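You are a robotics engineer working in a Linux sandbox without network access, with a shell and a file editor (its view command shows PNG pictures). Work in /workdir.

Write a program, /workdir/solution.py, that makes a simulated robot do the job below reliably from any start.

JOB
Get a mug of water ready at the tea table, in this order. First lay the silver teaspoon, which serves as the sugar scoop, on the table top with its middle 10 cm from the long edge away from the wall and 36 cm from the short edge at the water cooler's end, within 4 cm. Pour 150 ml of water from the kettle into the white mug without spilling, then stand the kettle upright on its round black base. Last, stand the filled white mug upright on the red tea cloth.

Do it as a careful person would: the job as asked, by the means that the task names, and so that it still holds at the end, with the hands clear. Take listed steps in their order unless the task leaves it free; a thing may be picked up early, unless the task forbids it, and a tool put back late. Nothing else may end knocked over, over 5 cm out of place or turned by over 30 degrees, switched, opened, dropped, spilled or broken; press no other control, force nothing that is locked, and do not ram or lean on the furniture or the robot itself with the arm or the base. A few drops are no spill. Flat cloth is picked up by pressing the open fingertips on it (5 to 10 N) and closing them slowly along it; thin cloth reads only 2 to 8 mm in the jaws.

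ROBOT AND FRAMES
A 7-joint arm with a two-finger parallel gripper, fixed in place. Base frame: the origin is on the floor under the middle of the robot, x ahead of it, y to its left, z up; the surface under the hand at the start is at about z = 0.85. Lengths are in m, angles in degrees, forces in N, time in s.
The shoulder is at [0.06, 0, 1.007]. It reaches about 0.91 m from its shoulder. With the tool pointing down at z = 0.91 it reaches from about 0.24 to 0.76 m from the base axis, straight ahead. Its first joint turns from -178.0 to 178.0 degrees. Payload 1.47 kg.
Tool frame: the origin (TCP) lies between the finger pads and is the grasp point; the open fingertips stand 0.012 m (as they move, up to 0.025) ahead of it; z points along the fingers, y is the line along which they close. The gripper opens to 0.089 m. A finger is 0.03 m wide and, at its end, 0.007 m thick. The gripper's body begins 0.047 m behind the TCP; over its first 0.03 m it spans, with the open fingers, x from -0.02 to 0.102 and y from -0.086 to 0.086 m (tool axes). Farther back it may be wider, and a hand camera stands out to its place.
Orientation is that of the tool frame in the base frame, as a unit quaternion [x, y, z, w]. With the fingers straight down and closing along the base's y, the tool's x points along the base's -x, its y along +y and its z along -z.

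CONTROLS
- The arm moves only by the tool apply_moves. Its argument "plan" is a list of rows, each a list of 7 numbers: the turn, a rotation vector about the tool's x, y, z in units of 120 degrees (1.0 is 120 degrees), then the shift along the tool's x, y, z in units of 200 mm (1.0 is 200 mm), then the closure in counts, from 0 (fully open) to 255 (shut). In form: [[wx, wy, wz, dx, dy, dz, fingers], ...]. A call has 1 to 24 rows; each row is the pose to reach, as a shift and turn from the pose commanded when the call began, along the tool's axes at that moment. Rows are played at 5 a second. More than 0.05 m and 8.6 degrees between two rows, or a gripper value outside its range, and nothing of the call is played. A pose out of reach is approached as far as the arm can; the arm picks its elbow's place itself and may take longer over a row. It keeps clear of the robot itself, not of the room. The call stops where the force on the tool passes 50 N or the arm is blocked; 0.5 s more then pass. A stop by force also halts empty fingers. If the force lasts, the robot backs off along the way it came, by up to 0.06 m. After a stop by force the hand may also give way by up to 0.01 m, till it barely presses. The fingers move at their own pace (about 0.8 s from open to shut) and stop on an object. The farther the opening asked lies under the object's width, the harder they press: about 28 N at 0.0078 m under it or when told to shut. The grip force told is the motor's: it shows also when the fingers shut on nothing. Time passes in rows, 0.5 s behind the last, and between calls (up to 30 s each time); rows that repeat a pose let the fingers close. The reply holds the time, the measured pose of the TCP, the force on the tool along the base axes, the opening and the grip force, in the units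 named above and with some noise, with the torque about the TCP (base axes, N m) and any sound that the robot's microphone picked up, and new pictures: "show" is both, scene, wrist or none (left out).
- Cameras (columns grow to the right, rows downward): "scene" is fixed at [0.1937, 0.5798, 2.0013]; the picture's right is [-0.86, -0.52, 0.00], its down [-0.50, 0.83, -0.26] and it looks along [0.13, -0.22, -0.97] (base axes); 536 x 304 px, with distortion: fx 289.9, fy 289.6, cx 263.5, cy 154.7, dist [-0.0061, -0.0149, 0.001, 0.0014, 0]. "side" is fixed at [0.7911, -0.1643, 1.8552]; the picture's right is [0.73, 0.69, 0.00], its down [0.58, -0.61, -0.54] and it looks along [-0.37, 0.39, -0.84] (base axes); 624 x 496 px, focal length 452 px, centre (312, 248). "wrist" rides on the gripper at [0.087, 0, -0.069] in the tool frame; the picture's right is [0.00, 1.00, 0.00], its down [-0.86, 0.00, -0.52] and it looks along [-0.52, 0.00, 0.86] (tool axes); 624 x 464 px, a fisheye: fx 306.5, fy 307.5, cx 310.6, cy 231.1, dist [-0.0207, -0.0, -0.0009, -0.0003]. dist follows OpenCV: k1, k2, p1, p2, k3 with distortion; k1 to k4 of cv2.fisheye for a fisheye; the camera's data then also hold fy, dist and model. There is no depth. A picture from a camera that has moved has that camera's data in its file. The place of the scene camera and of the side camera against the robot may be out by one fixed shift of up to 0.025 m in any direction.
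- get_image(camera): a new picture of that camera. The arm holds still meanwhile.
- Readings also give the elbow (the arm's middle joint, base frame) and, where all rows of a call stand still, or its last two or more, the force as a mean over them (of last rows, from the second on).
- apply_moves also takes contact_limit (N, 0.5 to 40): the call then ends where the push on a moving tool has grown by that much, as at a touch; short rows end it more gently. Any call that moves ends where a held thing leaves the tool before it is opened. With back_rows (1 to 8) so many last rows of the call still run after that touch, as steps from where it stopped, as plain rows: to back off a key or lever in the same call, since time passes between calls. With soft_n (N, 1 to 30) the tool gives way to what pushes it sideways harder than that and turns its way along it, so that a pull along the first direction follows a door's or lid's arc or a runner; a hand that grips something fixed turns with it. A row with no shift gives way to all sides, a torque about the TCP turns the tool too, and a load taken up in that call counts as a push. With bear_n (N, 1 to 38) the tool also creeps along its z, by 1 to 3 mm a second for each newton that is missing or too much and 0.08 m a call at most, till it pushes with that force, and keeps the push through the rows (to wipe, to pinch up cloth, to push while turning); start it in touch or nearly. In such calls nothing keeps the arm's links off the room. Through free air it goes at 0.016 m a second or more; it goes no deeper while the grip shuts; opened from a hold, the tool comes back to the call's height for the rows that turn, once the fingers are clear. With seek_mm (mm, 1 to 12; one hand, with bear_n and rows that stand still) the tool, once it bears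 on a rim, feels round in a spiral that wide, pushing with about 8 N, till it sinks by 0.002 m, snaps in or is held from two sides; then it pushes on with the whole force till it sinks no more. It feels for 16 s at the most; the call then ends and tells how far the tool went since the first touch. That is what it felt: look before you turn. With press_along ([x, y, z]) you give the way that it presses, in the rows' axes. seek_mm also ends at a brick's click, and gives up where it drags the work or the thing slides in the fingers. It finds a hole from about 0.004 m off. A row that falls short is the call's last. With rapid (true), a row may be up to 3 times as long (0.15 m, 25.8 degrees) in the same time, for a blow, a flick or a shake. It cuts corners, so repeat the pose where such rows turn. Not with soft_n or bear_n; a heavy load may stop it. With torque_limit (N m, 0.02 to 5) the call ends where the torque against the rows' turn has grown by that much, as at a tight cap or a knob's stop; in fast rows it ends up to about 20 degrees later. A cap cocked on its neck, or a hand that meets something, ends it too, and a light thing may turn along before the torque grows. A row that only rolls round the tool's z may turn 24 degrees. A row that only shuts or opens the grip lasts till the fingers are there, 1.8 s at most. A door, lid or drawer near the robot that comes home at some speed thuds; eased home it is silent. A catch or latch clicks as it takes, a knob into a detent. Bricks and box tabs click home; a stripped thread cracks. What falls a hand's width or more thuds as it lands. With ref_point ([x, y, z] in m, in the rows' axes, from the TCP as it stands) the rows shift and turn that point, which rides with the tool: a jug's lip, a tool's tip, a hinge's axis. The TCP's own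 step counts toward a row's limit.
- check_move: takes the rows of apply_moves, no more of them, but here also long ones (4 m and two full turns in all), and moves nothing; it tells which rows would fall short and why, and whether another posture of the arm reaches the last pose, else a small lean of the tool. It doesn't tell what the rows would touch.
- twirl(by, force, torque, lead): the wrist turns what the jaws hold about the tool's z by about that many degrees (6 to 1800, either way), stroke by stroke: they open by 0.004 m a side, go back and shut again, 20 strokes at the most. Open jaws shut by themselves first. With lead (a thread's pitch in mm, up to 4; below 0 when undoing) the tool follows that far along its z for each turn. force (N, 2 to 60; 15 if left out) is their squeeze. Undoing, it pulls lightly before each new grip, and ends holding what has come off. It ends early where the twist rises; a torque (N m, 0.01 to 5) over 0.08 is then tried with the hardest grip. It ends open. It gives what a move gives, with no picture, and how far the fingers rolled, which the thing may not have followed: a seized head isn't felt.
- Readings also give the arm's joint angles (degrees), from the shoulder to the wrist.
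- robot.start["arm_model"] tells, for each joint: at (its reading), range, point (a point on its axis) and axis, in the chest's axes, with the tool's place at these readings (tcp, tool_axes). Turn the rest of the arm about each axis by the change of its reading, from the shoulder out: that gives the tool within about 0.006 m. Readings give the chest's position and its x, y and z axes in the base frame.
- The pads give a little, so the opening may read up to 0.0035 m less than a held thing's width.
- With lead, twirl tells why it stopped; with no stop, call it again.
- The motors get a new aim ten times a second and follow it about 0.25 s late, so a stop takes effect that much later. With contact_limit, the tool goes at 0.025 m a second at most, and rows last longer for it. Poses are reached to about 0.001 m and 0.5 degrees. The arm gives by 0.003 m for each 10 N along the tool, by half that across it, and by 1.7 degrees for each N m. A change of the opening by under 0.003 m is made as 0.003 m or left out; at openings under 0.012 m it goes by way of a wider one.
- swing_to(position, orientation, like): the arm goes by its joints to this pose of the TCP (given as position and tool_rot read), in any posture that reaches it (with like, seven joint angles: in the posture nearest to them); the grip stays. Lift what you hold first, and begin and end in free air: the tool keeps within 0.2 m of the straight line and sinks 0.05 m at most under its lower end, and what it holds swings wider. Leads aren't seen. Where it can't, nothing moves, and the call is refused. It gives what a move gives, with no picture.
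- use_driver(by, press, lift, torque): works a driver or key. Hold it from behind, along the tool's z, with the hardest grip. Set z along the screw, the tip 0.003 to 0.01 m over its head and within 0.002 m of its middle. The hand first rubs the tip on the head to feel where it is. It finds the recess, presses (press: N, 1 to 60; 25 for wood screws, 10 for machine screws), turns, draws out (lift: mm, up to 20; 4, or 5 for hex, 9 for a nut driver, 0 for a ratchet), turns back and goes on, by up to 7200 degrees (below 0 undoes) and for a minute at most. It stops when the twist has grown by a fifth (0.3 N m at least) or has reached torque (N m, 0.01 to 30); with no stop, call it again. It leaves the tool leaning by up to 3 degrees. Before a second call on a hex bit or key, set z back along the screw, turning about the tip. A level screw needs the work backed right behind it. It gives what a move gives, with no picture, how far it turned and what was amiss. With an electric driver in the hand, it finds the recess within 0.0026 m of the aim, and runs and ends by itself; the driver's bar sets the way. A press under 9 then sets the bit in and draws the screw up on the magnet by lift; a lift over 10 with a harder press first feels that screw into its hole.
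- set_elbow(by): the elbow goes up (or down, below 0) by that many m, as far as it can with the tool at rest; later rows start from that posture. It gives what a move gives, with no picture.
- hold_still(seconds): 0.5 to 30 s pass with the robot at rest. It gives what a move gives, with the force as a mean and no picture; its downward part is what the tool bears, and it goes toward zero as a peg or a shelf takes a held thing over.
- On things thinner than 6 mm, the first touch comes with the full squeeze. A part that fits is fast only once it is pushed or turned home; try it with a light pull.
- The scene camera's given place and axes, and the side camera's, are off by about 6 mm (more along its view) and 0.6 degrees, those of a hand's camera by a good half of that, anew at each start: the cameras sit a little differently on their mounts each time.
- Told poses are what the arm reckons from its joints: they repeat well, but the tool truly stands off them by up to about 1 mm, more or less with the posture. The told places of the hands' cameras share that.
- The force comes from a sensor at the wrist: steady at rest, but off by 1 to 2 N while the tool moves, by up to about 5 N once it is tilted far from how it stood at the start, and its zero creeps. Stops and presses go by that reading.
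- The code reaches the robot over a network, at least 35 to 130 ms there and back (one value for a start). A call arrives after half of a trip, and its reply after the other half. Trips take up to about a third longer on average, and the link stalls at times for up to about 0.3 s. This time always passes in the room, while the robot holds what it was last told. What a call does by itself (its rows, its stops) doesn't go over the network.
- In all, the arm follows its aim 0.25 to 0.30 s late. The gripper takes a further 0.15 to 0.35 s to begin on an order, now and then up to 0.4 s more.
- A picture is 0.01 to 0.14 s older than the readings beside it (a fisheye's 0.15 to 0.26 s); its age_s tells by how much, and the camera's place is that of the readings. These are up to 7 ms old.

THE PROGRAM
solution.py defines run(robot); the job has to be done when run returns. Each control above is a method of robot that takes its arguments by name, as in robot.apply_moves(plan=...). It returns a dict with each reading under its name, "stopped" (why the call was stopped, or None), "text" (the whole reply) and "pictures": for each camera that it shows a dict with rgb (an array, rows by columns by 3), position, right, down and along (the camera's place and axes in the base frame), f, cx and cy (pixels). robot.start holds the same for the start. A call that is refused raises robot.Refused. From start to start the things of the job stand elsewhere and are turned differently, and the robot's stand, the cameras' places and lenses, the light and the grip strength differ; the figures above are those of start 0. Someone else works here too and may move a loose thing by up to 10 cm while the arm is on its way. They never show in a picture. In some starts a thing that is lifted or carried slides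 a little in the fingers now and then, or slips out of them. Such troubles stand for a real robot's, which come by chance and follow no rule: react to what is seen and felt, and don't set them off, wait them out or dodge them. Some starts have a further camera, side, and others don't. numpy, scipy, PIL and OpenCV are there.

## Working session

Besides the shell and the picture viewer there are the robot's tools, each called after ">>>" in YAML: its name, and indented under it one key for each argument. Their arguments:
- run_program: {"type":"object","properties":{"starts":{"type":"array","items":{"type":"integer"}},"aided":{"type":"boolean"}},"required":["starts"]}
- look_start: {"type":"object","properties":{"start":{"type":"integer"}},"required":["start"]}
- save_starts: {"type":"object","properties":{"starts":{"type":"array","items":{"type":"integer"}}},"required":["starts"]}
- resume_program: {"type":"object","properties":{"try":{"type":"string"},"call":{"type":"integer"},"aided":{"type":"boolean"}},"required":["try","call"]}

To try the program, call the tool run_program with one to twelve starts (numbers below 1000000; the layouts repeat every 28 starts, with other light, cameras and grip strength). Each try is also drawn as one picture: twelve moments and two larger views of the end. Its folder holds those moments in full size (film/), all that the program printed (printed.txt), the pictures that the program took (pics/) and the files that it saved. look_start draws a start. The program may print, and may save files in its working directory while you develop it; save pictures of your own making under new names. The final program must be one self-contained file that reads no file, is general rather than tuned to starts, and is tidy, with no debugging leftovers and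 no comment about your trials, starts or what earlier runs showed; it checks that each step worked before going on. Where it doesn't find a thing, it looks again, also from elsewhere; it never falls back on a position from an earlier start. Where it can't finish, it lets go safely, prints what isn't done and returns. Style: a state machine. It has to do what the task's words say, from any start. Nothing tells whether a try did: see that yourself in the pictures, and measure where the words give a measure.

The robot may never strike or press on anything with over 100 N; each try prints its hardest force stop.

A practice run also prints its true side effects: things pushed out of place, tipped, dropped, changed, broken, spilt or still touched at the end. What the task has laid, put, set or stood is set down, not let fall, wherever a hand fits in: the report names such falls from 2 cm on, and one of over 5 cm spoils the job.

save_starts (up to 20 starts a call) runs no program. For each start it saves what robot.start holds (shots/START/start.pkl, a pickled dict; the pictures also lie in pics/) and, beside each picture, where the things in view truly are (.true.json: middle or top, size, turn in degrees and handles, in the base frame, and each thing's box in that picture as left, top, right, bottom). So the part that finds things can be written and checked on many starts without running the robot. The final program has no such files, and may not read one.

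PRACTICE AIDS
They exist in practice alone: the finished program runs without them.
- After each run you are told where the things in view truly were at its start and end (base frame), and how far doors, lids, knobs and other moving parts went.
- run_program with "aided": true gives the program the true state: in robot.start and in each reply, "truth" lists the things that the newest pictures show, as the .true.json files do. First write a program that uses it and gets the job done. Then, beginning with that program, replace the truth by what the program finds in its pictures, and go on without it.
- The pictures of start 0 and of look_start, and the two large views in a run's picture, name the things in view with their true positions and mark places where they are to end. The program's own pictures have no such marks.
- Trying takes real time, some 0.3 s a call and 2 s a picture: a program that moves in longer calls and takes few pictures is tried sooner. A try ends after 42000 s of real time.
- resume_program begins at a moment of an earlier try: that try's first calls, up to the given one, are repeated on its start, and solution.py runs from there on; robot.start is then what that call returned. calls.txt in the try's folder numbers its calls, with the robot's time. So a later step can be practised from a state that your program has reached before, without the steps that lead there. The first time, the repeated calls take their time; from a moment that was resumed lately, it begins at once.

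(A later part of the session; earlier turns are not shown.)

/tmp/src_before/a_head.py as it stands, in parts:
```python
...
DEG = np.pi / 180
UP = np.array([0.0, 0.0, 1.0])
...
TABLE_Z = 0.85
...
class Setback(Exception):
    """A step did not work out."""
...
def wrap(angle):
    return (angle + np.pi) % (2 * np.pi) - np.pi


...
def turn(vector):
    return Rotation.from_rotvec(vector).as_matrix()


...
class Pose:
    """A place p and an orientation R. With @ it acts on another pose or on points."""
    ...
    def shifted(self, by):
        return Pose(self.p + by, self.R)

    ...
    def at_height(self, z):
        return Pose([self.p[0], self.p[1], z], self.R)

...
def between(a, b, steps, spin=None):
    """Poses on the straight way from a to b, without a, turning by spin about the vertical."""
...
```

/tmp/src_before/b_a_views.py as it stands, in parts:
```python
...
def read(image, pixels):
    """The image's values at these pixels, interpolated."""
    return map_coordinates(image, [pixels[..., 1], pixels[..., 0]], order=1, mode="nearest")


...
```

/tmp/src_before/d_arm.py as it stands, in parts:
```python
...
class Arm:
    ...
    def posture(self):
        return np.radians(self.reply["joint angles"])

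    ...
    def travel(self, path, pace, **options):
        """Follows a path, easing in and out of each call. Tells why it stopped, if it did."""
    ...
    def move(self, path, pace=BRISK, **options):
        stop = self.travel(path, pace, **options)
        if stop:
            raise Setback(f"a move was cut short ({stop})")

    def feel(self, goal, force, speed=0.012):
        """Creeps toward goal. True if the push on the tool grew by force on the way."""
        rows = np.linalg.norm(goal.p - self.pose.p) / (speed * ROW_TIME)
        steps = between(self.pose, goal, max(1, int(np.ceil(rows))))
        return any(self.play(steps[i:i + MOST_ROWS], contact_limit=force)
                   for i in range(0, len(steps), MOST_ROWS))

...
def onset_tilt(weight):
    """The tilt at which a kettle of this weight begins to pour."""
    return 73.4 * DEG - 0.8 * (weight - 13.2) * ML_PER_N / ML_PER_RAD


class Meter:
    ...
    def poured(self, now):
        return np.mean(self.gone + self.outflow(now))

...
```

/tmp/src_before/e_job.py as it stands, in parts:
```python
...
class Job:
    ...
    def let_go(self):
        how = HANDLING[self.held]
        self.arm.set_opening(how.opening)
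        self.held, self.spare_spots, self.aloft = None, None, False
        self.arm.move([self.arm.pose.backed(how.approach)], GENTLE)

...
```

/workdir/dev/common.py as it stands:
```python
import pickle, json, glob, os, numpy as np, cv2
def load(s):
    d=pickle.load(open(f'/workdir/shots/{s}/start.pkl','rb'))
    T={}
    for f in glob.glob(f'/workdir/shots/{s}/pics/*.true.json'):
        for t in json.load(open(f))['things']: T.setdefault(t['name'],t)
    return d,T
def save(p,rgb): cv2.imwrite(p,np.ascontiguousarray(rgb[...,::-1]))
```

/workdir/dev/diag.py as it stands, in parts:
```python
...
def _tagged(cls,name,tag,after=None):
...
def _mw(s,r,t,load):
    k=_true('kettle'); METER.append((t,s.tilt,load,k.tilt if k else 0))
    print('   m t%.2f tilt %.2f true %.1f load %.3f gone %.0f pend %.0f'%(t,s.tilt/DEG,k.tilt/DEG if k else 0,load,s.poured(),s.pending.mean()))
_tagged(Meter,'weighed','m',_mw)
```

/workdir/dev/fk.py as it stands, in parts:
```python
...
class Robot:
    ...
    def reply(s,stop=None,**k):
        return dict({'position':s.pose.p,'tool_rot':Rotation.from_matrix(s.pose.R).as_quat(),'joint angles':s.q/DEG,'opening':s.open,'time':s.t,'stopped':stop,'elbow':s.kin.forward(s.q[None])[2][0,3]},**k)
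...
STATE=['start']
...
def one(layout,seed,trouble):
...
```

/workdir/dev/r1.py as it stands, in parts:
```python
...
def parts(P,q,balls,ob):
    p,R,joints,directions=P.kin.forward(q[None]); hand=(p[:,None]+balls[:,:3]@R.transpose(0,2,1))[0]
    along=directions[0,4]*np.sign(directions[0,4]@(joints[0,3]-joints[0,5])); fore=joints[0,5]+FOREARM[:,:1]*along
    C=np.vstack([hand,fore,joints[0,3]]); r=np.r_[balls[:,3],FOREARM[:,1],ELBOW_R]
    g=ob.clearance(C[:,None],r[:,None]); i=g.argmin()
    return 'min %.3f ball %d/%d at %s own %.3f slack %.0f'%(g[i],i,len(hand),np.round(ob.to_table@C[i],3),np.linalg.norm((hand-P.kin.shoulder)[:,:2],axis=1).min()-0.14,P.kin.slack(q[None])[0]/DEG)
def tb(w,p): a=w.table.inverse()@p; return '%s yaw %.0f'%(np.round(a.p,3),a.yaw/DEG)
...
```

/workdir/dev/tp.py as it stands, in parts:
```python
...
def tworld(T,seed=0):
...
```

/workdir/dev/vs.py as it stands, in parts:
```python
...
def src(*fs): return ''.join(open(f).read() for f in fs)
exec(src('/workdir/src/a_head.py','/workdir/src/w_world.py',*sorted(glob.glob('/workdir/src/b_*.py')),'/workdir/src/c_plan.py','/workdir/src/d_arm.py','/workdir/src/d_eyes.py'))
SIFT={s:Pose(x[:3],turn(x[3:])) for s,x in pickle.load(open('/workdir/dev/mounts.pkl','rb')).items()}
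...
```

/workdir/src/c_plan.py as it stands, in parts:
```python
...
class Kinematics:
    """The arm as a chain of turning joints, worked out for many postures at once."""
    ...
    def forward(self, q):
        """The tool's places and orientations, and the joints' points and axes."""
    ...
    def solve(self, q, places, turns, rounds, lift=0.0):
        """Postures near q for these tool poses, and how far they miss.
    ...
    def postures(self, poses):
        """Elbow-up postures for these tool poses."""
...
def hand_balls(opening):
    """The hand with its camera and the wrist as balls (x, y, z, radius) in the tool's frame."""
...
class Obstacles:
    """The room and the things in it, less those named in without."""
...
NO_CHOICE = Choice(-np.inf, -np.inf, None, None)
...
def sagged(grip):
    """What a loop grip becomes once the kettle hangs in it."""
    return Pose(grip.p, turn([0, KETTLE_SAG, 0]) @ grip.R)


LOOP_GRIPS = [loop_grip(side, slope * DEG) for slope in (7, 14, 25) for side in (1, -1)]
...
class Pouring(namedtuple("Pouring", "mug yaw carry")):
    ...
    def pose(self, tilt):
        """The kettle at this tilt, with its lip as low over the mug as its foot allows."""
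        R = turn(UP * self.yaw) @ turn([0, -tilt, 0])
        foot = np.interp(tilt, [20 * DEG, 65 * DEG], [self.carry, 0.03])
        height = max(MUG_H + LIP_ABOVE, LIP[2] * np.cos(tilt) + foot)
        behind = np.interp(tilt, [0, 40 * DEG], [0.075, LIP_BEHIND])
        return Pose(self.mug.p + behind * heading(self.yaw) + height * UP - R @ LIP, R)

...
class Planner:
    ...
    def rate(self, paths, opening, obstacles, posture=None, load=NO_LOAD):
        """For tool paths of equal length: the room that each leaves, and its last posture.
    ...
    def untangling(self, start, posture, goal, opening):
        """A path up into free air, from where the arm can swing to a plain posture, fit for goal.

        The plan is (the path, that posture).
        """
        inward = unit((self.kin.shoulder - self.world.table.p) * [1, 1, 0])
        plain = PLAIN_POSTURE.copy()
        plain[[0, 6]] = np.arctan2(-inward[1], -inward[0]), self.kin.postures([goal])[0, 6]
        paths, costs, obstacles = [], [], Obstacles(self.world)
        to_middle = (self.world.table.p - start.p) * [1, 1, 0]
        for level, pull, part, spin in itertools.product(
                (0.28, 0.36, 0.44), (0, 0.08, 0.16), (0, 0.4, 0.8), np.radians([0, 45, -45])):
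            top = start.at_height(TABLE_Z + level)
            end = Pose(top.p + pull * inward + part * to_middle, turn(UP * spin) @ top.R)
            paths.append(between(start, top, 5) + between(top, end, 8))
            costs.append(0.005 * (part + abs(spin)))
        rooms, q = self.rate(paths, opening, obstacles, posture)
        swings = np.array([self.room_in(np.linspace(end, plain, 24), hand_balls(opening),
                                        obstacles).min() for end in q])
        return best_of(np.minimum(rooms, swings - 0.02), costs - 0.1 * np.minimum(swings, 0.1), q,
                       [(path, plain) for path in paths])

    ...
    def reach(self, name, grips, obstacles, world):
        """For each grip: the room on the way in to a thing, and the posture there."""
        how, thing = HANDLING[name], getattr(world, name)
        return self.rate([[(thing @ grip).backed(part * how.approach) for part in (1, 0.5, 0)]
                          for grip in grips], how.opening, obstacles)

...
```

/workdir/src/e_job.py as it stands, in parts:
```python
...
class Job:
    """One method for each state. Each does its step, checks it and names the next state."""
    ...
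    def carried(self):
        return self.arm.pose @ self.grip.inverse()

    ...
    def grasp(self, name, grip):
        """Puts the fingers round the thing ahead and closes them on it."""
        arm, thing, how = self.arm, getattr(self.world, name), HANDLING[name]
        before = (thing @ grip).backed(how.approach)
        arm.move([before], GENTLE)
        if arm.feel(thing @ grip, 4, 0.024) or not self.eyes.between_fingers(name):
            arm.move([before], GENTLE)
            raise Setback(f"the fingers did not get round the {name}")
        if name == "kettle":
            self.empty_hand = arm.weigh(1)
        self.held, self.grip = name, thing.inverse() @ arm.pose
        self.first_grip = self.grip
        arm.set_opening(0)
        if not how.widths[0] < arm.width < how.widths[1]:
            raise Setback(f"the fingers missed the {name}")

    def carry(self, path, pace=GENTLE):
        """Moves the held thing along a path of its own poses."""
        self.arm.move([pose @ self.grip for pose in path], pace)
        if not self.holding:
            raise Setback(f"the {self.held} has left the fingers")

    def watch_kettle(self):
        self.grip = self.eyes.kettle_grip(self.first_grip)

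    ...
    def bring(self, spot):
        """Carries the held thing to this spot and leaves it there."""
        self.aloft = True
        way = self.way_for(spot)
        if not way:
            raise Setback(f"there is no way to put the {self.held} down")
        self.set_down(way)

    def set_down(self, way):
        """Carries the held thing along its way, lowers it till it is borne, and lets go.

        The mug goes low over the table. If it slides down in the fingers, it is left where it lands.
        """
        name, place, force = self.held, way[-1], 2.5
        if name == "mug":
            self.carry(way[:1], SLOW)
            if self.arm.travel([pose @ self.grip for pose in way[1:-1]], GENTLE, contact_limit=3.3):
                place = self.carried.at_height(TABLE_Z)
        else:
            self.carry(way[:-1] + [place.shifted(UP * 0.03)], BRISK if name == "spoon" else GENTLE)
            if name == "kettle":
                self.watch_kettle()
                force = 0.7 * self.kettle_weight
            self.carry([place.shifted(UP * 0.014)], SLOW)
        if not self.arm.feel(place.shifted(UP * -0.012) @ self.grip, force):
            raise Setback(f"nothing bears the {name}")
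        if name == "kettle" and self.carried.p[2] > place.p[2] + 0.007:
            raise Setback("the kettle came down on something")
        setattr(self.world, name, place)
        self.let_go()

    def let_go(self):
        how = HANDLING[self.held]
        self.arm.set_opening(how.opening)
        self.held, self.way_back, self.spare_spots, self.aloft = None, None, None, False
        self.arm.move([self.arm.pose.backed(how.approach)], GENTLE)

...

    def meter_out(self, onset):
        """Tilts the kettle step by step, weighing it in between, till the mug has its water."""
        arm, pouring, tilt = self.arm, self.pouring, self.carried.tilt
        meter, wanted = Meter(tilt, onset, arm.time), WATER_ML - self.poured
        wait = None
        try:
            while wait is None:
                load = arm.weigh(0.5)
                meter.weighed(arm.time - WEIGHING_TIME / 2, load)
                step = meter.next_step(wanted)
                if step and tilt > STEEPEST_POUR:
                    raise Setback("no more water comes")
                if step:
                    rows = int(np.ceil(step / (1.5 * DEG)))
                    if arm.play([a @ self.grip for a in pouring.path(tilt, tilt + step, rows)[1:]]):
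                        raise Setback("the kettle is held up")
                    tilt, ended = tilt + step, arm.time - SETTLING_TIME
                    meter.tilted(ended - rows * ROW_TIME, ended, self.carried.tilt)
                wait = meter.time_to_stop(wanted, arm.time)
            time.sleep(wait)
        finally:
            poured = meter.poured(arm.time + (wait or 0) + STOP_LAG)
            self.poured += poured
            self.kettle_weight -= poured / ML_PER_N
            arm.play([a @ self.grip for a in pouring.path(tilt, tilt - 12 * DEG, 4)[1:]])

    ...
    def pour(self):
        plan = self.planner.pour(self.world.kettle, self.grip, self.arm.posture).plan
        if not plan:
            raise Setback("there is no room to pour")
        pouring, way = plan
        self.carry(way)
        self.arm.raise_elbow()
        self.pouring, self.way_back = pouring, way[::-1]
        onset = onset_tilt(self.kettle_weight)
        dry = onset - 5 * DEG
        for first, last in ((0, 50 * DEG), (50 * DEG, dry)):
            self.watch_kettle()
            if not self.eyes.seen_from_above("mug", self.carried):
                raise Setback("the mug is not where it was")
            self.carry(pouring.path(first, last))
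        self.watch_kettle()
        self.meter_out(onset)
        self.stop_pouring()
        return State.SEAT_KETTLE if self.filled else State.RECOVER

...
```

```bash
cd /workdir/dev; export OMP_NUM_THREADS=1 OPENBLAS_NUM_THREADS=1; (timeout 120 python3 fk.py 1 7 15 > /tmp/a.txt 2>&1 & (timeout 100 python3 fk.py 1 9 26;  timeout 100 python3 fk.py 1 8 26) > /tmp/b.txt 2>&1; wait); cat /tmp/a.txt /tmp/b.txt | cut -c1-200
```

```text
>> survey 0
>> take_spoon 7
>> lay_spoon 12
     ! moved kettle in lay_spoon
     ! spoon slipped
LAY_SPOON: the spoon has left the fingers
>> recover 13 kettle [-0.188  0.03   0.   ] yaw 86 mug [ 0.035 -0.109  0.   ] yaw -90 base [-0.387 -0.074  0.   ] yaw 3
>> survey 15
>> take_kettle 22 kettle [-0.188  0.03   0.   ] yaw 86 mug [ 0.035 -0.109  0.   ] yaw -90 base [-0.387 -0.074  0.   ] yaw 3
     ! short in take_kettle
TAKE_KETTLE: a move was cut short (short)
>> recover 30 kettle [-0.198  0.04   0.019] yaw 80 mug [ 0.035 -0.109  0.   ] yaw -90 base [-0.387 -0.074  0.   ] yaw 3
RECOVER: there is no spot for the kettle
>> recover 30 kettle [-0.198  0.04   0.019] yaw 80 mug [ 0.035 -0.109  0.   ] yaw -90 base [-0.387 -0.074  0.   ] yaw 3
RECOVER: there is no spot for the kettle
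>> recover 30 kettle [-0.198  0.04   0.019] yaw 80 mug [ 0.035 -0.109  0.   ] yaw -90 base [-0.387 -0.074  0.   ] yaw 3
RECOVER: there is no spot for the kettle
>> recover 30 kettle [-0.198  0.04   0.019] yaw 80 mug [ 0.035 -0.109  0.   ] yaw -90 base [-0.387 -0.074  0.   ] yaw 3
RECOVER: there is no spot for the kettle
>> recover 30 kettle [-0.198  0.04   0.019] yaw 80 mug [ 0.035 -0.109  0.   ] yaw -90 base [-0.387 -0.074  0.   ] yaw 3
RECOVER: there is no spot for the kettle
>> recover 30 kettle [-0.198  0.04   0.019] yaw 80 mug [ 0.035 -0.109  0.   ] yaw -90 base [-0.387 -0.074  0.   ] yaw 3
RECOVER: there is no spot for the kettle
>> recover 30 kettle [-0.198  0.04   0.019] yaw 80 mug [ 0.035 -0.109  0.   ] yaw -90 base [-0.387 -0.074  0.   ] yaw 3
>> survey 0
>> take_spoon 7
>> make_room 7
>> survey 21
     ! swing
>> take_spoon 32
>> lay_spoon 37
     ! spoon slipped
LAY_SPOON: the spoon has left the fingers
>> recover 38 kettle [-0.277 -0.109  0.   ] yaw -39 mug [ 0.039 -0.109  0.   ] yaw -90 base [-0.391  0.045  0.   ] yaw 0
>> survey 40
>> take_kettle 47 kettle [-0.277 -0.109  0.   ] yaw -39 mug [ 0.039 -0.109  0.   ] yaw -90 base [-0.391  0.045  0.   ] yaw 0
>> pour 58
     ! moved spoon in pour
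>> seat_kettle 83
>> survey 89
>> take_spoon 96
>> make_room 96
      tight 103 kettle min -0.026 ball 56/123 at [-0.357  0.094 -0.002] own 0.409 slack 50 sag 5
>> survey 111
>> take_spoon 119
>> make_room 119
MAKE_ROOM: there is no room to work
>> recover 119 kettle [-0.269 -0.102  0.   ] yaw -71 mug [ 0.039 -0.109  0.   ] yaw -90 base [-0.391  0.045  0.   ] yaw 0
>> survey 119
>> take_spoon 125
>> make_room 125
MAKE_ROOM: there is no room to work
>> recover 125 kettle [-0.269 -0.102  0.   ] yaw -71 mug [ 0.039 -0.109  0.   ] yaw -90 base [-0.391  0.045  0.   ] yaw 0
>> survey 125
>> take_spoon 131
>> make_room 131
MAKE_ROOM: there is no room to work
>> recover 131 kettle [-0.269 -0.102  0.   ] yaw -71 mug [ 0.039 -0.109  0.   ] yaw -90 base [-0.391  0.045  0.   ] yaw 0
>> survey 131
>> take_spoon 137
>> make_room 137
MAKE_ROOM: there is no room to work
>> recover 137 kettle [-0.269 -0.102  0.   ] yaw -71 mug [ 0.039 -0.109  0.   ] yaw -90 base [-0.391  0.045  0.   ] yaw 0
>> survey 137
>> give_up 143
Not done: the teaspoon is not laid at its place.
Not done: the kettle is not on its base.
Not done: the mug is not on the tea cloth.
26 926 FAIL 175ml least -26 make_room n 143 t 250 cpu 38 room ['swing', 'spoon slipped', 'moved spoon in pour'] 
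>> survey 0
>> take_spoon 7
>> make_room 7
>> survey 21
     ! swing
>> take_spoon 32
>> lay_spoon 37
>> survey 42
     ! moved mug in survey
>> take_kettle 49 kettle [-0.188  0.043  0.   ] yaw -9 mug [-0.039 -0.164  0.   ] yaw -90 base [-0.391  0.045  0.   ] yaw 0
      tight 53 None min 0.002 ball 28/28 at [-0.111 -0.243  0.095] own 0.203 slack 22 sag 5
      tight 53 None min -0.002 ball 28/28 at [-0.11  -0.239  0.094] own 0.207 slack 22 sag 5
      tight 53 None min -0.006 ball 28/28 at [-0.109 -0.234  0.094] own 0.211 slack 22 sag 5
      tight 53 None min -0.010 ball 28/28 at [-0.108 -0.23   0.093] own 0.215 slack 22 sag 5
      tight 53 None min -0.014 ball 28/28 at [-0.107 -0.225  0.093] own 0.220 slack 22 sag 5
      tight 55 kettle min -0.014 ball 123/123 at [-0.107 -0.225  0.093] own 0.220 slack 22 sag 5
      tight 55 kettle min -0.014 ball 123/123 at [-0.107 -0.225  0.093] own 0.220 slack 22 sag 5
>> pour 58
>> seat_kettle 82
>> survey 88
>> take_mug 95
>> set_mug 99
>> survey 104
Done, with about 161 ml of water in the mug.
26 826 ok  161ml least -14 take_kettle n 113 t 217 cpu 18 room ['swing', 'moved mug in survey'] 
```

```bash
cd /workdir/dev; export OMP_NUM_THREADS=1 OPENBLAS_NUM_THREADS=1; cat > k3.py <<'E'
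import fk,sys
from fk import *
fk.VERB=True
_g=Job.go_to
def g(s,goal):
    _g(s,goal); q=s.kin.postures([goal])
    if STATE[-1]=='take_kettle': print('   now',(s.arm.posture/DEG).round(),s.arm.reply['elbow'].round(2),'plain',(q[0]/DEG).round(),s.kin.forward(q)[2][0,3].round(2),tb(s.world,goal),(s.world.table.R.T@goal.R[:,2]).round(2))
Job.go_to=g
_se=Robot.set_elbow
def se(s,**k):
    r=_se(s,**k); print('   elbow',(s.q/DEG).round(),'%.2f'%r['elbow'][2]); return r
Robot.set_elbow=se
one(int(sys.argv[1])%100,int(sys.argv[1]),1)
E
python3 k3.py 826 | grep -A6 take_kettle | head -30; python3 -c "
from common import *
d,T=load(0); print(d['arm_model']['range'])"
```

```text
>> take_kettle 49 kettle [-0.188  0.043  0.   ] yaw -9 mug [-0.039 -0.164  0.   ] yaw -90 base [-0.391  0.045  0.   ] yaw 0
   now [-38. -68.  93. 156.   3. -49.  65.] [-0.12  0.21  1.11] plain [ -43. -104.   77.  153.  -28.  -56.  115.] [-0.12  0.23  0.95] [-0.082 -0.047  0.147] yaw 104 [ 0.16  0.98 -0.12]
   elbow [-86. -20. 155. 150.  36. -68.  -3.] 1.27
      tight 53 None min 0.002 ball 28/28 at [-0.111 -0.243  0.095] own 0.203 slack 22 sag 5
      tight 53 None min -0.002 ball 28/28 at [-0.11  -0.239  0.094] own 0.207 slack 22 sag 5
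      tight 53 None min -0.006 ball 28/28 at [-0.109 -0.234  0.094] own 0.211 slack 22 sag 5
      tight 53 None min -0.010 ball 28/28 at [-0.108 -0.23   0.093] own 0.215 slack 22 sag 5
--
26 826 ok  161ml least -14 take_kettle n 113 t 217 cpu 16 room ['swing', 'moved mug in survey'] 
[[-175.0, 175.0], [-116.0, 118.0], [-175.0, 175.0], [-3.0, 181.0], [-175.0, 175.0], [-95.0, 178.0], [-175.0, 175.0]]
```

```bash
cd /workdir && python3 - <<'E'
p='src/e_job.py'; s=open(p).read()
old=s[s.index('        if not way:\n            way_back'):s.index('    def meter_out')]
new='''        if way:
            self.set_down(way)
        else:
            self.retrace()

    def retrace(self):
        """Takes the held thing back by the way that the hand came, down to where it stood."""
        *way, origin = self.way_back
        self.way_back = [origin]
        if way:
            self.arm.move(way, GENTLE)
        self.lower(origin, 0.008)
        self.let_go()

'''
s=s.replace(old,new)
old=s[s.index('        name, place, force = self.held, way[-1], 2.5'):s.index('    def let_go')]
new='''        name, place = self.held, way[-1]
        if name == "mug":
            self.carry(way[:1], SLOW)
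            if self.arm.travel([pose @ self.grip for pose in way[1:-1]], GENTLE, contact_limit=3.3):
                place = self.carried.at_height(TABLE_Z)
        else:
            self.carry(way[:-1] + [place.shifted(UP * 0.03)], BRISK if name == "spoon" else GENTLE)
            if name == "kettle":
                self.watch_kettle()
            self.carry([place.shifted(UP * 0.014)], SLOW)
        self.lower(place @ self.grip, 0.012)
        if name == "kettle" and self.carried.p[2] > place.p[2] + 0.007:
            raise Setback("the kettle came down on something")
        setattr(self.world, name, place)
        self.let_go()

    def lower(self, tool, beyond):
        """Creeps to this tool pose, or so far beyond it, till the held thing is borne."""
        force = max(0.7 * self.kettle_weight, 2.5) if self.held == "kettle" else 2.5
        if not self.arm.feel(tool.shifted(-beyond * UP), force):
            raise Setback(f"nothing bears the {self.held}")

'''
s=s.replace(old,new)
s=s.replace('''        self.held, self.way_back, self.spare_spots, self.aloft = None, None, None, False
''','''        self.held, self.spare_spots, self.aloft = None, None, False
''')
s=s.replace('''        self.first_grip = self.grip
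''','''        self.first_grip, self.way_back = self.grip, [arm.pose]
''')
s=s.replace('''        self.pouring, self.way_back = pouring, way[::-1]
        onset = onset_tilt(self.kettle_weight)
''','''        self.way_back[:0] = [pose @ self.grip for pose in reversed(way)]
        self.pouring, onset = pouring, onset_tilt(self.kettle_weight)
''')
open(p,'w').write(s)
E
sed -n '/def put_back/,/def meter_out/p' src/e_job.py
```

```text
    def put_back(self):
        """Frees the hand. What it holds aloft is stood on the table, at a new spot each time."""
        if self.held and not (self.aloft and self.holding):
            self.pouring = None
            self.let_go()
        if not self.held:
            return
        self.stop_pouring()
        if self.held == "kettle":
            self.ease_off()
        self.spare_spots = self.spare_spots or self.planner.spots_near(
            self.world.kettle if self.held == "kettle" else self.carried)
        way = next(filter(None, map(self.way_for, self.spare_spots)), None)
        if way:
            self.set_down(way)
        else:
            self.retrace()

    def retrace(self):
        """Takes the held thing back by the way that the hand came, down to where it stood."""
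        *way, origin = self.way_back
        self.way_back = [origin]
        if way:
            self.arm.move(way, GENTLE)
        self.lower(origin, 0.008)
        self.let_go()

    def meter_out(self, onset):
```

```bash
cd /workdir && python3 - <<'E'
p='src/e_job.py'; s=open(p).read()
s=s.replace('''        if name == "kettle" and self.carried.p[2] > place.p[2] + 0.007:
            raise Setback("the kettle came down on something")
''','')
s=s.replace('''            raise Setback(f"nothing bears the {self.held}")
''','''            raise Setback(f"nothing bears the {self.held}")
        if self.held == "kettle" and self.arm.pose.p[2] > tool.p[2] + 0.007:
            raise Setback("the kettle came down on something")
''')
open(p,'w').write(s)
p='dev/diag.py'; s=open(p).read()
s=s.replace("s.poured(),s.pending.mean()","s.poured(t),s.pending.mean()")
s+='''_tagged(Eyes,'water_in_mug','gauge',lambda s,r:print('   gauge',r and round(r),'meter %.0f'%JOB.poured))
_tagged(Job,'retrace','retrace',lambda s,r:print('   retraced'))
_tagged(Arm,'raise_elbow','elbow')
_tagged(Planner,'pour','plan',lambda s,r,k,g,q,*w:None if w or not r.plan else print('   pour plan room %.3f yaw %.0f h %.2f'%(r.room,wrap(r.plan[0].yaw-s.world.table.yaw)/DEG,r.plan[0].carry)))
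'''
open(p,'w').write(s)
E
cd dev; export OMP_NUM_THREADS=1 OPENBLAS_NUM_THREADS=1; (timeout 500 python3 fk.py 1 7 15 > /tmp/a.txt 2>&1 &  timeout 500 python3 fk.py 1 10 $(seq 0 27) > /tmp/b.txt 2>&1; wait); tail -22 /tmp/a.txt | cut -c1-200;  cat /tmp/b.txt | sed "s/'swing',\? \?//" | cut -c1-300
```

```text
>> survey 39
SURVEY: there is no free way
>> recover 39 kettle [-0.201  0.064  0.   ] yaw 78 mug [ 0.035 -0.109  0.   ] yaw -90 base [-0.387 -0.074  0.   ] yaw 3
>> survey 39
SURVEY: there is no free way
>> recover 39 kettle [-0.201  0.064  0.   ] yaw 78 mug [ 0.035 -0.109  0.   ] yaw -90 base [-0.387 -0.074  0.   ] yaw 3
>> survey 39
SURVEY: there is no free way
>> recover 39 kettle [-0.201  0.064  0.   ] yaw 78 mug [ 0.035 -0.109  0.   ] yaw -90 base [-0.387 -0.074  0.   ] yaw 3
>> survey 39
SURVEY: there is no free way
>> recover 39 kettle [-0.201  0.064  0.   ] yaw 78 mug [ 0.035 -0.109  0.   ] yaw -90 base [-0.387 -0.074  0.   ] yaw 3
>> survey 39
SURVEY: there is no free way
>> recover 39 kettle [-0.201  0.064  0.   ] yaw 78 mug [ 0.035 -0.109  0.   ] yaw -90 base [-0.387 -0.074  0.   ] yaw 3
>> survey 39
SURVEY: there is no free way
>> give_up 39
Not done: the water is not poured.
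Not done: the kettle is not on its base.
Not done: the mug is not on the tea cloth.
15 715 FAIL 0ml least 33 recover n 39 t 68 cpu 32  ['moved kettle in lay_spoon', 'spoon slipped', 'short in take_kettle'] 
0 1000 ok  158ml least -5 recover n 113 t 228 cpu 27  ['moved mug in take_kettle', ] {'POUR: the mug is not where it was': 1}
1 1001 ok  161ml least -14 take_kettle n 105 t 197 cpu 14  ['spoon slipped', 'moved spoon in survey'] {'LAY_SPOON: the spoon has left the fingers': 1}
2 1002 ok  144ml least 6 pour n 118 t 230 cpu 24  ['spoon slipped', 'moved spoon in pour', ] {'LAY_SPOON: the spoon has left the fingers': 1}
3 1003 ok  156ml least -10 take_kettle n 87 t 163 cpu 9  [] 
4 1004 ok  150ml least 11 take_kettle n 103 t 195 cpu 12  ['moved mug in survey'] 
5 1005 ok  141ml least 0 take_kettle n 107 t 207 cpu 10  ['moved base in pour'] {'SEAT_KETTLE: the base is not where it was': 1}
6 1006 ok  156ml least 27 lay_spoon n 96 t 184 cpu 11  ['moved spoon in pour'] 
7 1007 ok  149ml least -2 take_kettle n 86 t 167 cpu 11  ['moved base in take_spoon'] 
8 1008 ok  154ml least 10 survey n 82 t 161 cpu 12  ['moved base in lay_spoon', ] 
9 1009 ok  147ml least 12 lay_spoon n 106 t 202 cpu 15  ['moved spoon in survey'] 
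10 1010 ok  161ml least 14 pour n 88 t 165 cpu 12  ['moved kettle in lay_spoon', ] 
11 1011 ok  145ml least -6 take_kettle n 104 t 202 cpu 10  ['spoon slipped', 'moved spoon in take_mug', ] {'LAY_SPOON: the spoon has left the fingers': 1}
12 1012 ok  151ml least -28 take_kettle n 104 t 199 cpu 16  ['moved base in pour'] {'SEAT_KETTLE: the base is not where it was': 1}
13 1013 ok  171ml least 9 make_room n 108 t 212 cpu 13 room ['moved spoon in set_mug'] 
14 1014 ok  148ml least -6 take_kettle n 101 t 196 cpu 10  ['moved kettle in take_kettle', ] {'TAKE_KETTLE: the fingers did not get round the kettle': 1}
15 1015 ok  152ml least -12 take_kettle n 103 t 204 cpu 10  ['spoon slipped', 'moved base in pour', ] {'LAY_SPOON: the spoon has left the fingers': 1, 'SEAT_KETTLE: the base is not where it was': 1}
16 1016 ok  163ml least 14 take_kettle n 107 t 205 cpu 16  ['moved spoon in take_kettle', ] 
17 1017 ok  148ml least -2 recover n 81 t 155 cpu 14  ['moved kettle in take_spoon', 'spoon slipped', ] {'LAY_SPOON: the spoon has left the fingers': 1}
18 1018 ok  147ml least 1 pour n 166 t 345 cpu 36  ['short in pour', 'moved spoon in pour'] {'POUR: a move was cut short (short)': 1, 'SEAT_KETTLE: there is no way to put the kettle down': 1}
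19 1019 FAIL 156ml least 14 take_kettle n 108 t 169 cpu 22 room ['moved spoon in seat_kettle'] {'MAKE_ROOM: there is no room to work': 6, 'Not done: the teaspoon is not laid at its place.': 1, 'Not done: the mug is not on the tea cloth.': 1}
20 1020 ok  146ml least 10 lay_spoon n 101 t 199 cpu 16  ['moved mug in survey'] 
21 1021 ok  167ml least 22 take_kettle n 87 t 165 cpu 12  ['moved mug in survey', ] 
22 1022 ok  167ml least 8 take_kettle n 85 t 163 cpu 18  ['moved base in take_spoon', ] 
23 1023 ok  151ml least 8 take_kettle n 87 t 165 cpu 14  ['moved spoon in pour'] 
24 1024 ok  159ml least 15 take_kettle n 104 t 197 cpu 17  ['moved spoon in survey'] 
25 1025 ok  171ml least 18 lay_spoon n 98 t 188 cpu 27  ['spoon slipped', 'moved mug in seat_kettle'] {'LAY_SPOON: the spoon has left the fingers': 1}
26 1026 FAIL 172ml least 22 make_room n 113 t 219 cpu 28 room ['moved mug in seat_kettle'] 
27 1027 ok  172ml least -21 take_kettle n 111 t 217 cpu 16  ['moved base in pour'] {'SEAT_KETTLE: the base is not where it was': 1}
```

```bash
cd /workdir/dev; export OMP_NUM_THREADS=1 OPENBLAS_NUM_THREADS=1; cat > k4.py <<'E'
import fk,sys
from fk import *
fk.VERB=True
_am=Robot.apply_moves
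def am(s,**k):
    r=_am(s,**k)
    if s.n>21: print('   ',s.n,(s.q/DEG).round(),'elbow %.2f'%r['elbow'][2],tb(s.w,s.pose),(s.w.table.R.T@s.pose.R[:,2]).round(2),r['stopped'])
    return r
Robot.apply_moves=am
_g=Job.go_to
def g(s,goal):
    try: _g(s,goal)
    except Setback:
        P=s.planner; q=s.arm.posture; a=s.arm.pose
        for dz in(0,0.02,0.05,0.1,0.15,0.2):
            q,miss=s.kin.solve(q[None],a.p[None]+UP*dz,a.R[None],8); q=q[0]; print(dz,miss.round(4),(q/DEG).round(),parts(P,q,hand_balls(s.arm.width),Obstacles(s.world)))
        raise SystemExit
Job.go_to=g
one(int(sys.argv[1])%100,int(sys.argv[1]),1)
E
python3 k4.py 715 | tail -42 | cut -c1-170
```

```text
LAY_SPOON: the spoon has left the fingers
>> recover 13 kettle [-0.188  0.03   0.   ] yaw 86 mug [ 0.035 -0.109  0.   ] yaw -90 base [-0.387 -0.074  0.   ] yaw 3
>> survey 15
>> take_kettle 22 kettle [-0.188  0.03   0.   ] yaw 86 mug [ 0.035 -0.109  0.   ] yaw -90 base [-0.387 -0.074  0.   ] yaw 3
    23 [ 10. -35.  -2. 118.  14.  58. -23.] elbow 1.28 [ 0.217 -0.206  0.403] yaw 73 [ 0.19  0.63 -0.75] None
    24 [  41.   59.  -18.   49.   89.   99. -112.] elbow 1.11 [-0.107  0.142  0.156] yaw -172 [-0.97  0.08 -0.24] None
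    25 [  38.   59.  -10.   49.   83.   96. -112.] elbow 1.12 [-0.107  0.142  0.156] yaw -172 [-0.97  0.08 -0.24] None
    26 [  44.   58.   -9.   53.   84.   89. -114.] elbow 1.12 [-0.18   0.148  0.138] yaw -172 [-0.97  0.08 -0.24] None
    28 [  44.   58.   -9.   53.   84.   89. -114.] elbow 1.12 [-0.18   0.148  0.138] yaw -172 [-0.97  0.08 -0.24] None
    29 [  43.   59.   -9.   45.   83.   92. -100.] elbow 1.11 [-0.18   0.148  0.173] yaw 157 [-0.97  0.05 -0.24] None
     ! short in take_kettle
    30 [ 41.  72.  -8.  25.  83.  97. -87.] elbow 1.05 [-0.178  0.147  0.165] yaw 141 [-0.97 -0.02 -0.24] short
TAKE_KETTLE: a move was cut short (short)
>> recover 30 kettle [-0.198  0.04   0.019] yaw 80 mug [ 0.035 -0.109  0.   ] yaw -90 base [-0.387 -0.074  0.   ] yaw 3
    31 [ 42.  66.  -9.  36.  83.  95. -95.] elbow 1.08 [-0.178  0.148  0.158] yaw 148 [-0.97 -0.   -0.24] contact
RECOVER: the kettle came down on something
>> recover 31 kettle [-0.199  0.048  0.007] yaw 79 mug [ 0.035 -0.109  0.   ] yaw -90 base [-0.387 -0.074  0.   ] yaw 3
    32 [ 42.  65.  -9.  38.  83.  95. -97.] elbow 1.08 [-0.178  0.148  0.156] yaw 151 [-0.97  0.01 -0.24] contact
RECOVER: the kettle came down on something
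>> recover 32 kettle [-0.2    0.051  0.003] yaw 79 mug [ 0.035 -0.109  0.   ] yaw -90 base [-0.387 -0.074  0.   ] yaw 3
    33 [ 42.  64.  -9.  40.  83.  94. -99.] elbow 1.09 [-0.179  0.148  0.153] yaw 154 [-0.97  0.01 -0.24] contact
RECOVER: the kettle came down on something
>> recover 33 kettle [-0.2    0.053 -0.001] yaw 79 mug [ 0.035 -0.109  0.   ] yaw -90 base [-0.387 -0.074  0.   ] yaw 3
    34 [  43.   63.   -9.   42.   83.   93. -100.] elbow 1.09 [-0.179  0.148  0.151] yaw 157 [-0.97  0.02 -0.24] contact
RECOVER: the kettle came down on something
>> recover 34 kettle [-0.2    0.056 -0.005] yaw 79 mug [ 0.035 -0.109  0.   ] yaw -90 base [-0.387 -0.074  0.   ] yaw 3
    35 [  43.   63.   -9.   43.   83.   93. -102.] elbow 1.10 [-0.179  0.148  0.149] yaw 160 [-0.97  0.03 -0.24] contact
RECOVER: the kettle came down on something
>> recover 35 kettle [-0.2    0.059 -0.009] yaw 79 mug [ 0.035 -0.109  0.   ] yaw -90 base [-0.387 -0.074  0.   ] yaw 3
    36 [  43.   62.   -9.   45.   83.   92. -104.] elbow 1.10 [-0.179  0.148  0.146] yaw 163 [-0.97  0.03 -0.24] contact
RECOVER: the kettle came down on something
>> recover 36 kettle [-0.201  0.061 -0.013] yaw 79 mug [ 0.035 -0.109  0.   ] yaw -90 base [-0.387 -0.074  0.   ] yaw 3
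    37 [  43.   61.   -9.   46.   83.   92. -105.] elbow 1.10 [-0.179  0.148  0.144] yaw 167 [-0.97  0.04 -0.24] contact
    38 [  43.   61.   -9.   46.   83.   92. -105.] elbow 1.10 [-0.179  0.148  0.144] yaw 167 [-0.97  0.04 -0.24] None
    39 [  36.   65.  -10.   37.   82.   99. -102.] elbow 1.08 [-0.106  0.145  0.162] yaw 167 [-0.97  0.04 -0.24] None
>> survey 39
0 [0.] [  36.   65.  -10.   37.   82.   99. -102.] min 0.036 ball 24/28 at [-0.044  0.192  0.175] own 0.517 slack 12
0.02 [0.] [ 36.  65.  -9.  34.  83. 100. -99.] min 0.036 ball 24/28 at [-0.044  0.192  0.195] own 0.517 slack 9
0.05 [0.0001] [ 35.  68.  -9.  25.  83. 101. -93.] min 0.036 ball 24/28 at [-0.044  0.192  0.225] own 0.517 slack 0
0.1 [0.0834] [ 33.  70.  -6.  25.  83. 102. -85.] min 0.038 ball 24/28 at [-0.035  0.19   0.2  ] own 0.517 slack 0
0.15 [0.1496] [ 32.  71.  -3.  25.  81. 102. -77.] min 0.034 ball 0/28 at [-0.046  0.172  0.277] own 0.517 slack 0
0.2 [0.2053] [ 32.  73.   3.  25.  78. 103. -68.] min 0.023 ball 6/28 at [-0.13   0.101  0.18 ] own 0.516 slack 0
```

```bash
cd /workdir && python3 - <<'E'
p='src/c_plan.py'; s=open(p).read()
old=s[s.index('        for level, pull, part, spin in itertools.product('):s.index('        rooms, q = self.rate(paths, opening, obstacles, posture)\n        swings')]
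new='''        spins = np.radians([(0, 0), (0, 45), (0, -45), (45, 45), (-45, -45)])
        for level, pull, part, (early, spin) in itertools.product(
                (0.28, 0.36, 0.44), (0, 0.08, 0.16), (0, 0.4, 0.8), spins):
            top = Pose(start.p, turn(UP * early) @ start.R).at_height(TABLE_Z + level)
            end = Pose(top.p + pull * inward + part * to_middle, turn(UP * spin) @ start.R)
            paths.append(between(start, top, 7) + between(top, end, 8))
            costs.append(0.005 * (part + abs(spin)))
'''
s=s.replace(old,new); open(p,'w').write(s)
E
cd dev; export OMP_NUM_THREADS=1 OPENBLAS_NUM_THREADS=1; (timeout 400 python3 fk.py 1 7 15 > /tmp/a.txt 2>&1 &  timeout 400 python3 fk.py 1 10 18 > /tmp/b.txt 2>&1; wait); tail -12 /tmp/a.txt | cut -c1-250;  cat /tmp/b.txt | cut -c1-200
```

```text
>> take_kettle 72 kettle [-0.217  0.068  0.   ] yaw 75 mug [ 0.035 -0.109  0.   ] yaw -90 base [-0.387 -0.074  0.   ] yaw 3
>> make_room 72
>> survey 82
>> take_kettle 89 kettle [-0.217  0.068  0.   ] yaw 45 mug [ 0.035 -0.109  0.   ] yaw -90 base [-0.387 -0.074  0.   ] yaw 3
>> pour 100
>> seat_kettle 123
>> survey 129
>> take_mug 136
>> set_mug 140
>> survey 145
Done, with about 164 ml of water in the mug.
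15 715 ok  164ml least 8 make_room n 151 t 290 cpu 75 room ['moved kettle in lay_spoon', 'spoon slipped', 'short in take_kettle', 'swing', 'short in make_room'] 
>> survey 0
>> take_spoon 7
>> lay_spoon 12
>> survey 17
>> take_kettle 24 kettle [-0.11  0.04  0.  ] yaw -90 mug [ 0.111 -0.15   0.   ] yaw -90 base [-0.385 -0.049  0.   ] yaw -10
     ! swing
>> pour 35
     ! short in pour
POUR: a move was cut short (short)
>> recover 39 kettle [ 0.31  -0.266  0.107] yaw -30 mug [ 0.111 -0.15   0.   ] yaw -90 base [-0.385 -0.049  0.   ] yaw -10
>> survey 46
>> take_kettle 56 kettle [-0.109  0.04   0.   ] yaw -47 mug [ 0.111 -0.15   0.   ] yaw -90 base [-0.385 -0.049  0.   ] yaw -10
>> pour 68
      tight 70 kettle min 0.035 ball 43/123 at [ 0.113 -0.167  0.13 ] own -0.020 slack 15 sag 18
      tight 70 kettle min 0.035 ball 43/123 at [ 0.128 -0.182  0.13 ] own -0.022 slack 16 sag 18
     ! moved spoon in pour
>> seat_kettle 92
SEAT_KETTLE: there is no way to put the kettle down
>> recover 92 kettle [ 0.219 -0.264  0.13 ] yaw -47 mug [ 0.111 -0.15   0.   ] yaw -90 base [-0.385 -0.049  0.   ] yaw -10
>> survey 98
>> take_spoon 108
>> lay_spoon 113
>> survey 118
>> take_kettle 125 kettle [-0.106  0.042  0.   ] yaw -47 mug [ 0.111 -0.15   0.   ] yaw -90 base [-0.385 -0.049  0.   ] yaw -10
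>> seat_kettle 137
>> survey 143
>> take_mug 153
>> set_mug 157
>> survey 162
Done, with about 147 ml of water in the mug.
18 1018 ok  147ml least 1 pour n 168 t 354 cpu 33  ['swing', 'short in pour', 'moved spoon in pour'] 
```

```bash
cd /workdir/dev; export OMP_NUM_THREADS=1 OPENBLAS_NUM_THREADS=1; cat > k5.py <<'E'
import fk,sys
from fk import *
mode=sys.argv[1]
_i=Robot.__init__
def i(s,*a): _i(s,*a); s.move_at=-1; s.slips=0
Robot.__init__=i
if mode=='neg': fk.LOOP_GRIPS[:]=[g for g in LOOP_GRIPS[::2] for _ in(0,1)]
for seed in range(11,18):
    for l in(2,8,18): one(l,seed*100+l,1)
E
(timeout 570 python3 k5.py neg > /tmp/a.txt 2>&1 &  timeout 570 python3 k5.py both > /tmp/b.txt 2>&1; wait); cat /tmp/a.txt; echo; cat /tmp/b.txt | cut -c1-250
```

```text
2 1102 ok  149ml least 10 survey n 87 t 165 cpu 15  ['swing'] 
8 1108 ok  164ml least 10 survey n 85 t 168 cpu 18  ['swing'] 
18 1118 ok  166ml least 10 survey n 90 t 175 cpu 23  ['swing'] 
2 1202 ok  164ml least 10 survey n 90 t 174 cpu 22  ['swing'] 
8 1208 ok  166ml least 10 survey n 85 t 169 cpu 18  ['swing'] 
18 1218 ok  154ml least 6 take_kettle n 86 t 167 cpu 20  ['swing'] 
2 1302 ok  162ml least 10 survey n 87 t 164 cpu 22  ['swing'] 
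8 1308 ok  155ml least 2 pour n 86 t 162 cpu 19  ['swing'] 
18 1318 ok  145ml least 10 survey n 91 t 173 cpu 32  ['swing'] 
2 1402 ok  162ml least 10 survey n 85 t 168 cpu 21  ['swing'] 
8 1408 ok  169ml least 10 survey n 79 t 158 cpu 18  ['swing'] 
18 1418 ok  161ml least -5 take_kettle n 86 t 169 cpu 20  ['swing'] 
2 1502 ok  149ml least 10 survey n 89 t 166 cpu 20  ['swing'] 
8 1508 ok  158ml least 10 survey n 90 t 174 cpu 17  ['swing'] 
18 1518 ok  145ml least 7 pour n 86 t 164 cpu 19  ['swing'] 
2 1602 ok  157ml least 10 survey n 86 t 164 cpu 15  ['swing'] 
8 1608 ok  158ml least 10 survey n 87 t 171 cpu 16  ['swing'] 
18 1618 ok  146ml least 10 survey n 86 t 164 cpu 24  ['swing'] 
2 1702 ok  147ml least -1 take_kettle n 90 t 175 cpu 21  ['swing'] 
8 1708 ok  160ml least 1 take_kettle n 89 t 173 cpu 18  ['swing'] 
18 1718 ok  162ml least 10 survey n 90 t 175 cpu 21  ['swing'] 

2 1102 ok  149ml least 10 survey n 91 t 180 cpu 18  ['swing'] 
8 1108 ok  164ml least 10 survey n 85 t 170 cpu 19  ['swing'] 
18 1118 ok  151ml least 10 survey n 89 t 171 cpu 17  ['swing'] 
2 1202 ok  164ml least 10 survey n 91 t 183 cpu 21  ['swing'] 
8 1208 ok  166ml least 10 survey n 113 t 227 cpu 35  ['swing'] {'POUR: there is no room to pour': 1}
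18 1218 ok  154ml least 6 take_kettle n 90 t 175 cpu 22  ['swing'] 
2 1302 ok  162ml least 7 pour n 91 t 178 cpu 26  ['swing'] 
8 1308 ok  156ml least 7 pour n 92 t 182 cpu 26  ['swing'] 
18 1318 ok  145ml least 10 survey n 92 t 176 cpu 21  ['swing'] 
2 1402 ok  163ml least 10 survey n 114 t 226 cpu 26  ['swing', 'short in pour', 'short in recover'] {'POUR: a move was cut short (short)': 1, 'RECOVER: a move was cut short (short)': 2}
8 1408 ok  169ml least 10 survey n 82 t 164 cpu 21  ['swing'] 
18 1418 ok  161ml least -5 take_kettle n 84 t 164 cpu 19  ['swing'] 
2 1502 ok  149ml least -4 take_kettle n 121 t 244 cpu 26  ['swing'] {'SEAT_KETTLE: there is no way to put the kettle down': 1}
8 1508 ok  159ml least 10 survey n 93 t 182 cpu 19  ['swing'] 
18 1518 ok  145ml least 10 survey n 90 t 176 cpu 18  ['swing'] 
2 1602 ok  164ml least 1 pour n 149 t 320 cpu 40  ['swing', 'short in pour'] {'POUR: a move was cut short (short)': 1, 'SEAT_KETTLE: there is no way to put the kettle down': 1}
8 1608 ok  161ml least 10 survey n 88 t 173 cpu 20  ['swing'] 
18 1618 ok  146ml least 10 survey n 90 t 173 cpu 19  ['swing'] 
2 1702 ok  147ml least -1 take_kettle n 87 t 170 cpu 23  ['swing'] 
8 1708 ok  160ml least 1 take_kettle n 90 t 178 cpu 25  ['swing'] 
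18 1718 ok  162ml least 7 pour n 91 t 174 cpu 19  ['swing'] 
```

```bash
cd /workdir/dev; export OMP_NUM_THREADS=1 OPENBLAS_NUM_THREADS=1; cat > k6.py <<'E'
from tp import *
for s in [int(x) for x in sys.argv[1:]]:
    d,T=load(s); w=tworld(T,s); P=Planner(Kinematics(d),w); w.spoon=Pose(w.spoon_goal,w.spoon.R)
    rooms,q=P.reach('kettle',LOOP_GRIPS,Obstacles(w,('kettle',)),w); out='%2d'%s
    for g,r,x in zip(LOOP_GRIPS,rooms,q):
        if r<=0: out+=' |%24s'%'-'; continue
        cs=[P.pour(w.kettle,Pose(g.p,turn([0,a*DEG,0])@g.R),x) for a in(2,8,18)]; c=cs[1]
        out+=' | %2.0f %3.0f %3.0f %3.0f %4.0f m%4.0f'%(1000*r,*[max(1000*c.room,-1) for c in cs],wrap(c.plan[0].yaw-w.table.yaw)/DEG if c.plan else 0,max(1000*c.merit,-99))
    print(out,flush=True)
E
(python3 k6.py 0 2 8 18 9 12 20 25 > /tmp/a.txt 2>&1 &  python3 k6.py 15 16 1 7 10 27 > /tmp/b.txt 2>&1; wait); cat /tmp/a.txt /tmp/b.txt
```

```text
 0 | 31  17  17  15  -90 m   3 |                       - | 34  17  18  17  -90 m   3 |                       - | 36  17  20  23  -90 m   6 |                       -
 2 | 29   7   7   7  -90 m -99 | 17  12   9   9    0 m  -4 | 30   9   9  10  165 m  -3 | 29  21  21  21    0 m   1 | 33  20  20  20  165 m  12 | 31  17  16  16   30 m   2
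 8 | 29  13  12   2  -90 m  -4 | 13  13  13  14  -15 m  -2 | 30  19  19  19  165 m   1 | 26  22  22  11    0 m  -0 | 33  22  22  20  165 m  10 | 31  20  21  21  -15 m   2
18 | 29   7   7   8  -90 m -99 | 17  16  17  17  -15 m  -0 | 30  12  12  12  165 m  -5 | 29  22  21  21    0 m   1 | 33  21  21  20  165 m   2 | 31  19  20  20  -15 m   4
 9 | 31  18  15  10  -90 m   2 | 17  17  16  16  -30 m   1 | 32  19  16  18  -90 m   3 | 29  17  17  18  -15 m   6 | 34  17  17  17 -180 m   8 | 33  22  23  22  -30 m   5
12 | 31  11  14  14 -165 m  -2 |                       - | 34  14  14  14 -165 m   2 |                       - | 36  14  14  14 -165 m   2 | 14  13  13  10 -135 m  -2
20 | 31  24  21  16 -105 m   6 | 15  17  16  10 -135 m   3 | 32  25  23  18 -105 m   8 | 27  17  20  21  -30 m   4 | 34  20  21  21 -105 m   9 | 34  17  24  23  -30 m   5
25 | 31  25  22  10 -105 m   7 | 14  26  23  10 -120 m   4 | 32  25  23  10 -105 m   8 | 26  18  19  20  -30 m   7 | 34  20  21  21 -105 m  10 | 34  26  25  24  -15 m   8
15 |                       - | 33  10  12  12  -34 m  -6 |                       - | 35  17   9   9  -19 m  -3 |                       - | 38  21  21  21  -19 m   5
16 |                       - | 17  24  24  24    3 m   9 |                       - | 19  29  24  11 -102 m   6 |                       - | 33  30  13  13 -117 m   3
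 1 | 31  28  28  25 -120 m  10 | 10  27  27  23 -105 m  10 | 33  27  28  24 -120 m  11 | 22  28  28  24 -105 m  11 | 33  23  22  27 -105 m  13 | 32  28  28  28 -105 m  13
 7 | 31  30  27  24 -105 m  11 |                       - | 35  30  29  24 -105 m  13 |                       - | 35  25  26  26 -105 m  14 |  0  27  30  27 -105 m  12
10 | 31  20  18  13  -90 m   3 |                       - | 34  16  16  16 -165 m   5 |                       - | 37  23  23  21  165 m  11 | 15  25  25  26  -15 m  10
27 | 31  19  16  14  -75 m   2 |                       - | 34  20  17  14  -75 m   3 |                       - | 37  24  22  19 -165 m   7 |                       -
```

```bash
cd /workdir/dev; export OMP_NUM_THREADS=1 OPENBLAS_NUM_THREADS=1; cat > k7.py <<'E'
from tp import *
for s in [int(x) for x in sys.argv[1:]]:
    d,T=load(s); w=tworld(T,s); P=Planner(Kinematics(d),w); w.spoon=Pose(w.spoon_goal,w.spoon.R)
    rooms,q=P.reach('kettle',LOOP_GRIPS,Obstacles(w,('kettle',)),w); out='%2d'%s
    for g,r,x in zip(LOOP_GRIPS,rooms,q):
        c=P.pour(w.kettle,sagged(g),x) if r>0 else NO_CHOICE
        if not c.plan: out+=' |%23s'%'-'; continue
        out+=' | %4.0f m%3.0f dq%3.0f e%.2f'%(wrap(c.plan[0].yaw-w.table.yaw)/DEG,max(1000*c.merit,-99),np.abs(c.posture-x)[:3].sum()/DEG,P.kin.forward(c.posture[None])[2][0,3,2])
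    print(out,flush=True)
E
(python3 k7.py 0 2 8 18 9 12 20 25 > /tmp/a.txt 2>&1 &  python3 k7.py 15 16 1 7 10 27 > /tmp/b.txt 2>&1; wait); cat /tmp/a.txt /tmp/b.txt
```

```text
 0 |  -90 m  3 dq 84 e1.30 |                      - |  -90 m  3 dq 86 e1.30 |                      - |  -90 m  6 dq 88 e1.30 |                      -
 2 |  -90 m-99 dq 70 e1.30 |    0 m -4 dq205 e1.16 |  165 m -3 dq144 e1.21 |    0 m  1 dq223 e1.21 |  165 m 12 dq138 e1.24 |   30 m  2 dq212 e1.06
 8 |  -90 m -4 dq 71 e1.30 |  -15 m -2 dq180 e1.17 |  165 m  1 dq153 e1.21 |    0 m -0 dq227 e1.21 |  165 m 10 dq149 e1.24 |  -15 m  2 dq175 e1.06
18 |  -90 m-99 dq 70 e1.30 |  -15 m -0 dq179 e1.18 |  165 m -5 dq146 e1.21 |    0 m  1 dq224 e1.21 |  165 m  2 dq140 e1.24 |  -15 m  4 dq176 e1.04
 9 |  -90 m  2 dq 73 e1.29 |  -30 m  1 dq191 e1.15 |  -90 m  3 dq 74 e1.30 |  -15 m  6 dq177 e1.22 | -180 m  8 dq120 e1.24 |  -30 m  5 dq181 e1.10
12 | -165 m -2 dq132 e1.19 |                      - | -165 m  2 dq126 e1.21 |                      - | -165 m  2 dq120 e1.22 | -135 m -2 dq 33 e1.29
20 | -105 m  6 dq 88 e1.30 | -135 m  3 dq 30 e1.29 | -105 m  8 dq 89 e1.30 |  -30 m  4 dq164 e1.21 | -105 m  9 dq 90 e1.30 |  -30 m  5 dq164 e1.16
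25 | -105 m  7 dq 88 e1.30 | -120 m  4 dq 57 e1.30 | -105 m  8 dq 89 e1.30 |  -30 m  7 dq163 e1.21 | -105 m 10 dq 90 e1.30 |  -15 m  8 dq181 e1.11
15 |                      - |  -34 m -6 dq127 e1.24 |                      - |  -19 m -3 dq107 e1.28 |                      - |  -19 m  5 dq102 e1.28
16 |                      - |    3 m  9 dq 80 e1.17 |                      - | -102 m  6 dq 78 e1.29 |                      - | -117 m  3 dq 64 e1.30
 1 | -120 m 10 dq110 e1.29 | -105 m 10 dq 76 e1.29 | -120 m 11 dq110 e1.29 | -105 m 11 dq 77 e1.28 | -105 m 13 dq 92 e1.30 | -105 m 13 dq 76 e1.27
 7 | -105 m 11 dq 97 e1.30 |                      - | -105 m 13 dq 98 e1.30 |                      - | -105 m 14 dq 99 e1.30 | -105 m 12 dq 77 e1.29
10 |  -90 m  3 dq 90 e1.30 |                      - | -165 m  5 dq123 e1.21 |                      - |  165 m 11 dq238 e1.27 |  -15 m 10 dq178 e1.18
27 |  -75 m  2 dq 72 e1.29 |                      - |  -75 m  3 dq 74 e1.30 |                      - | -165 m  7 dq120 e1.25 |                      -
```

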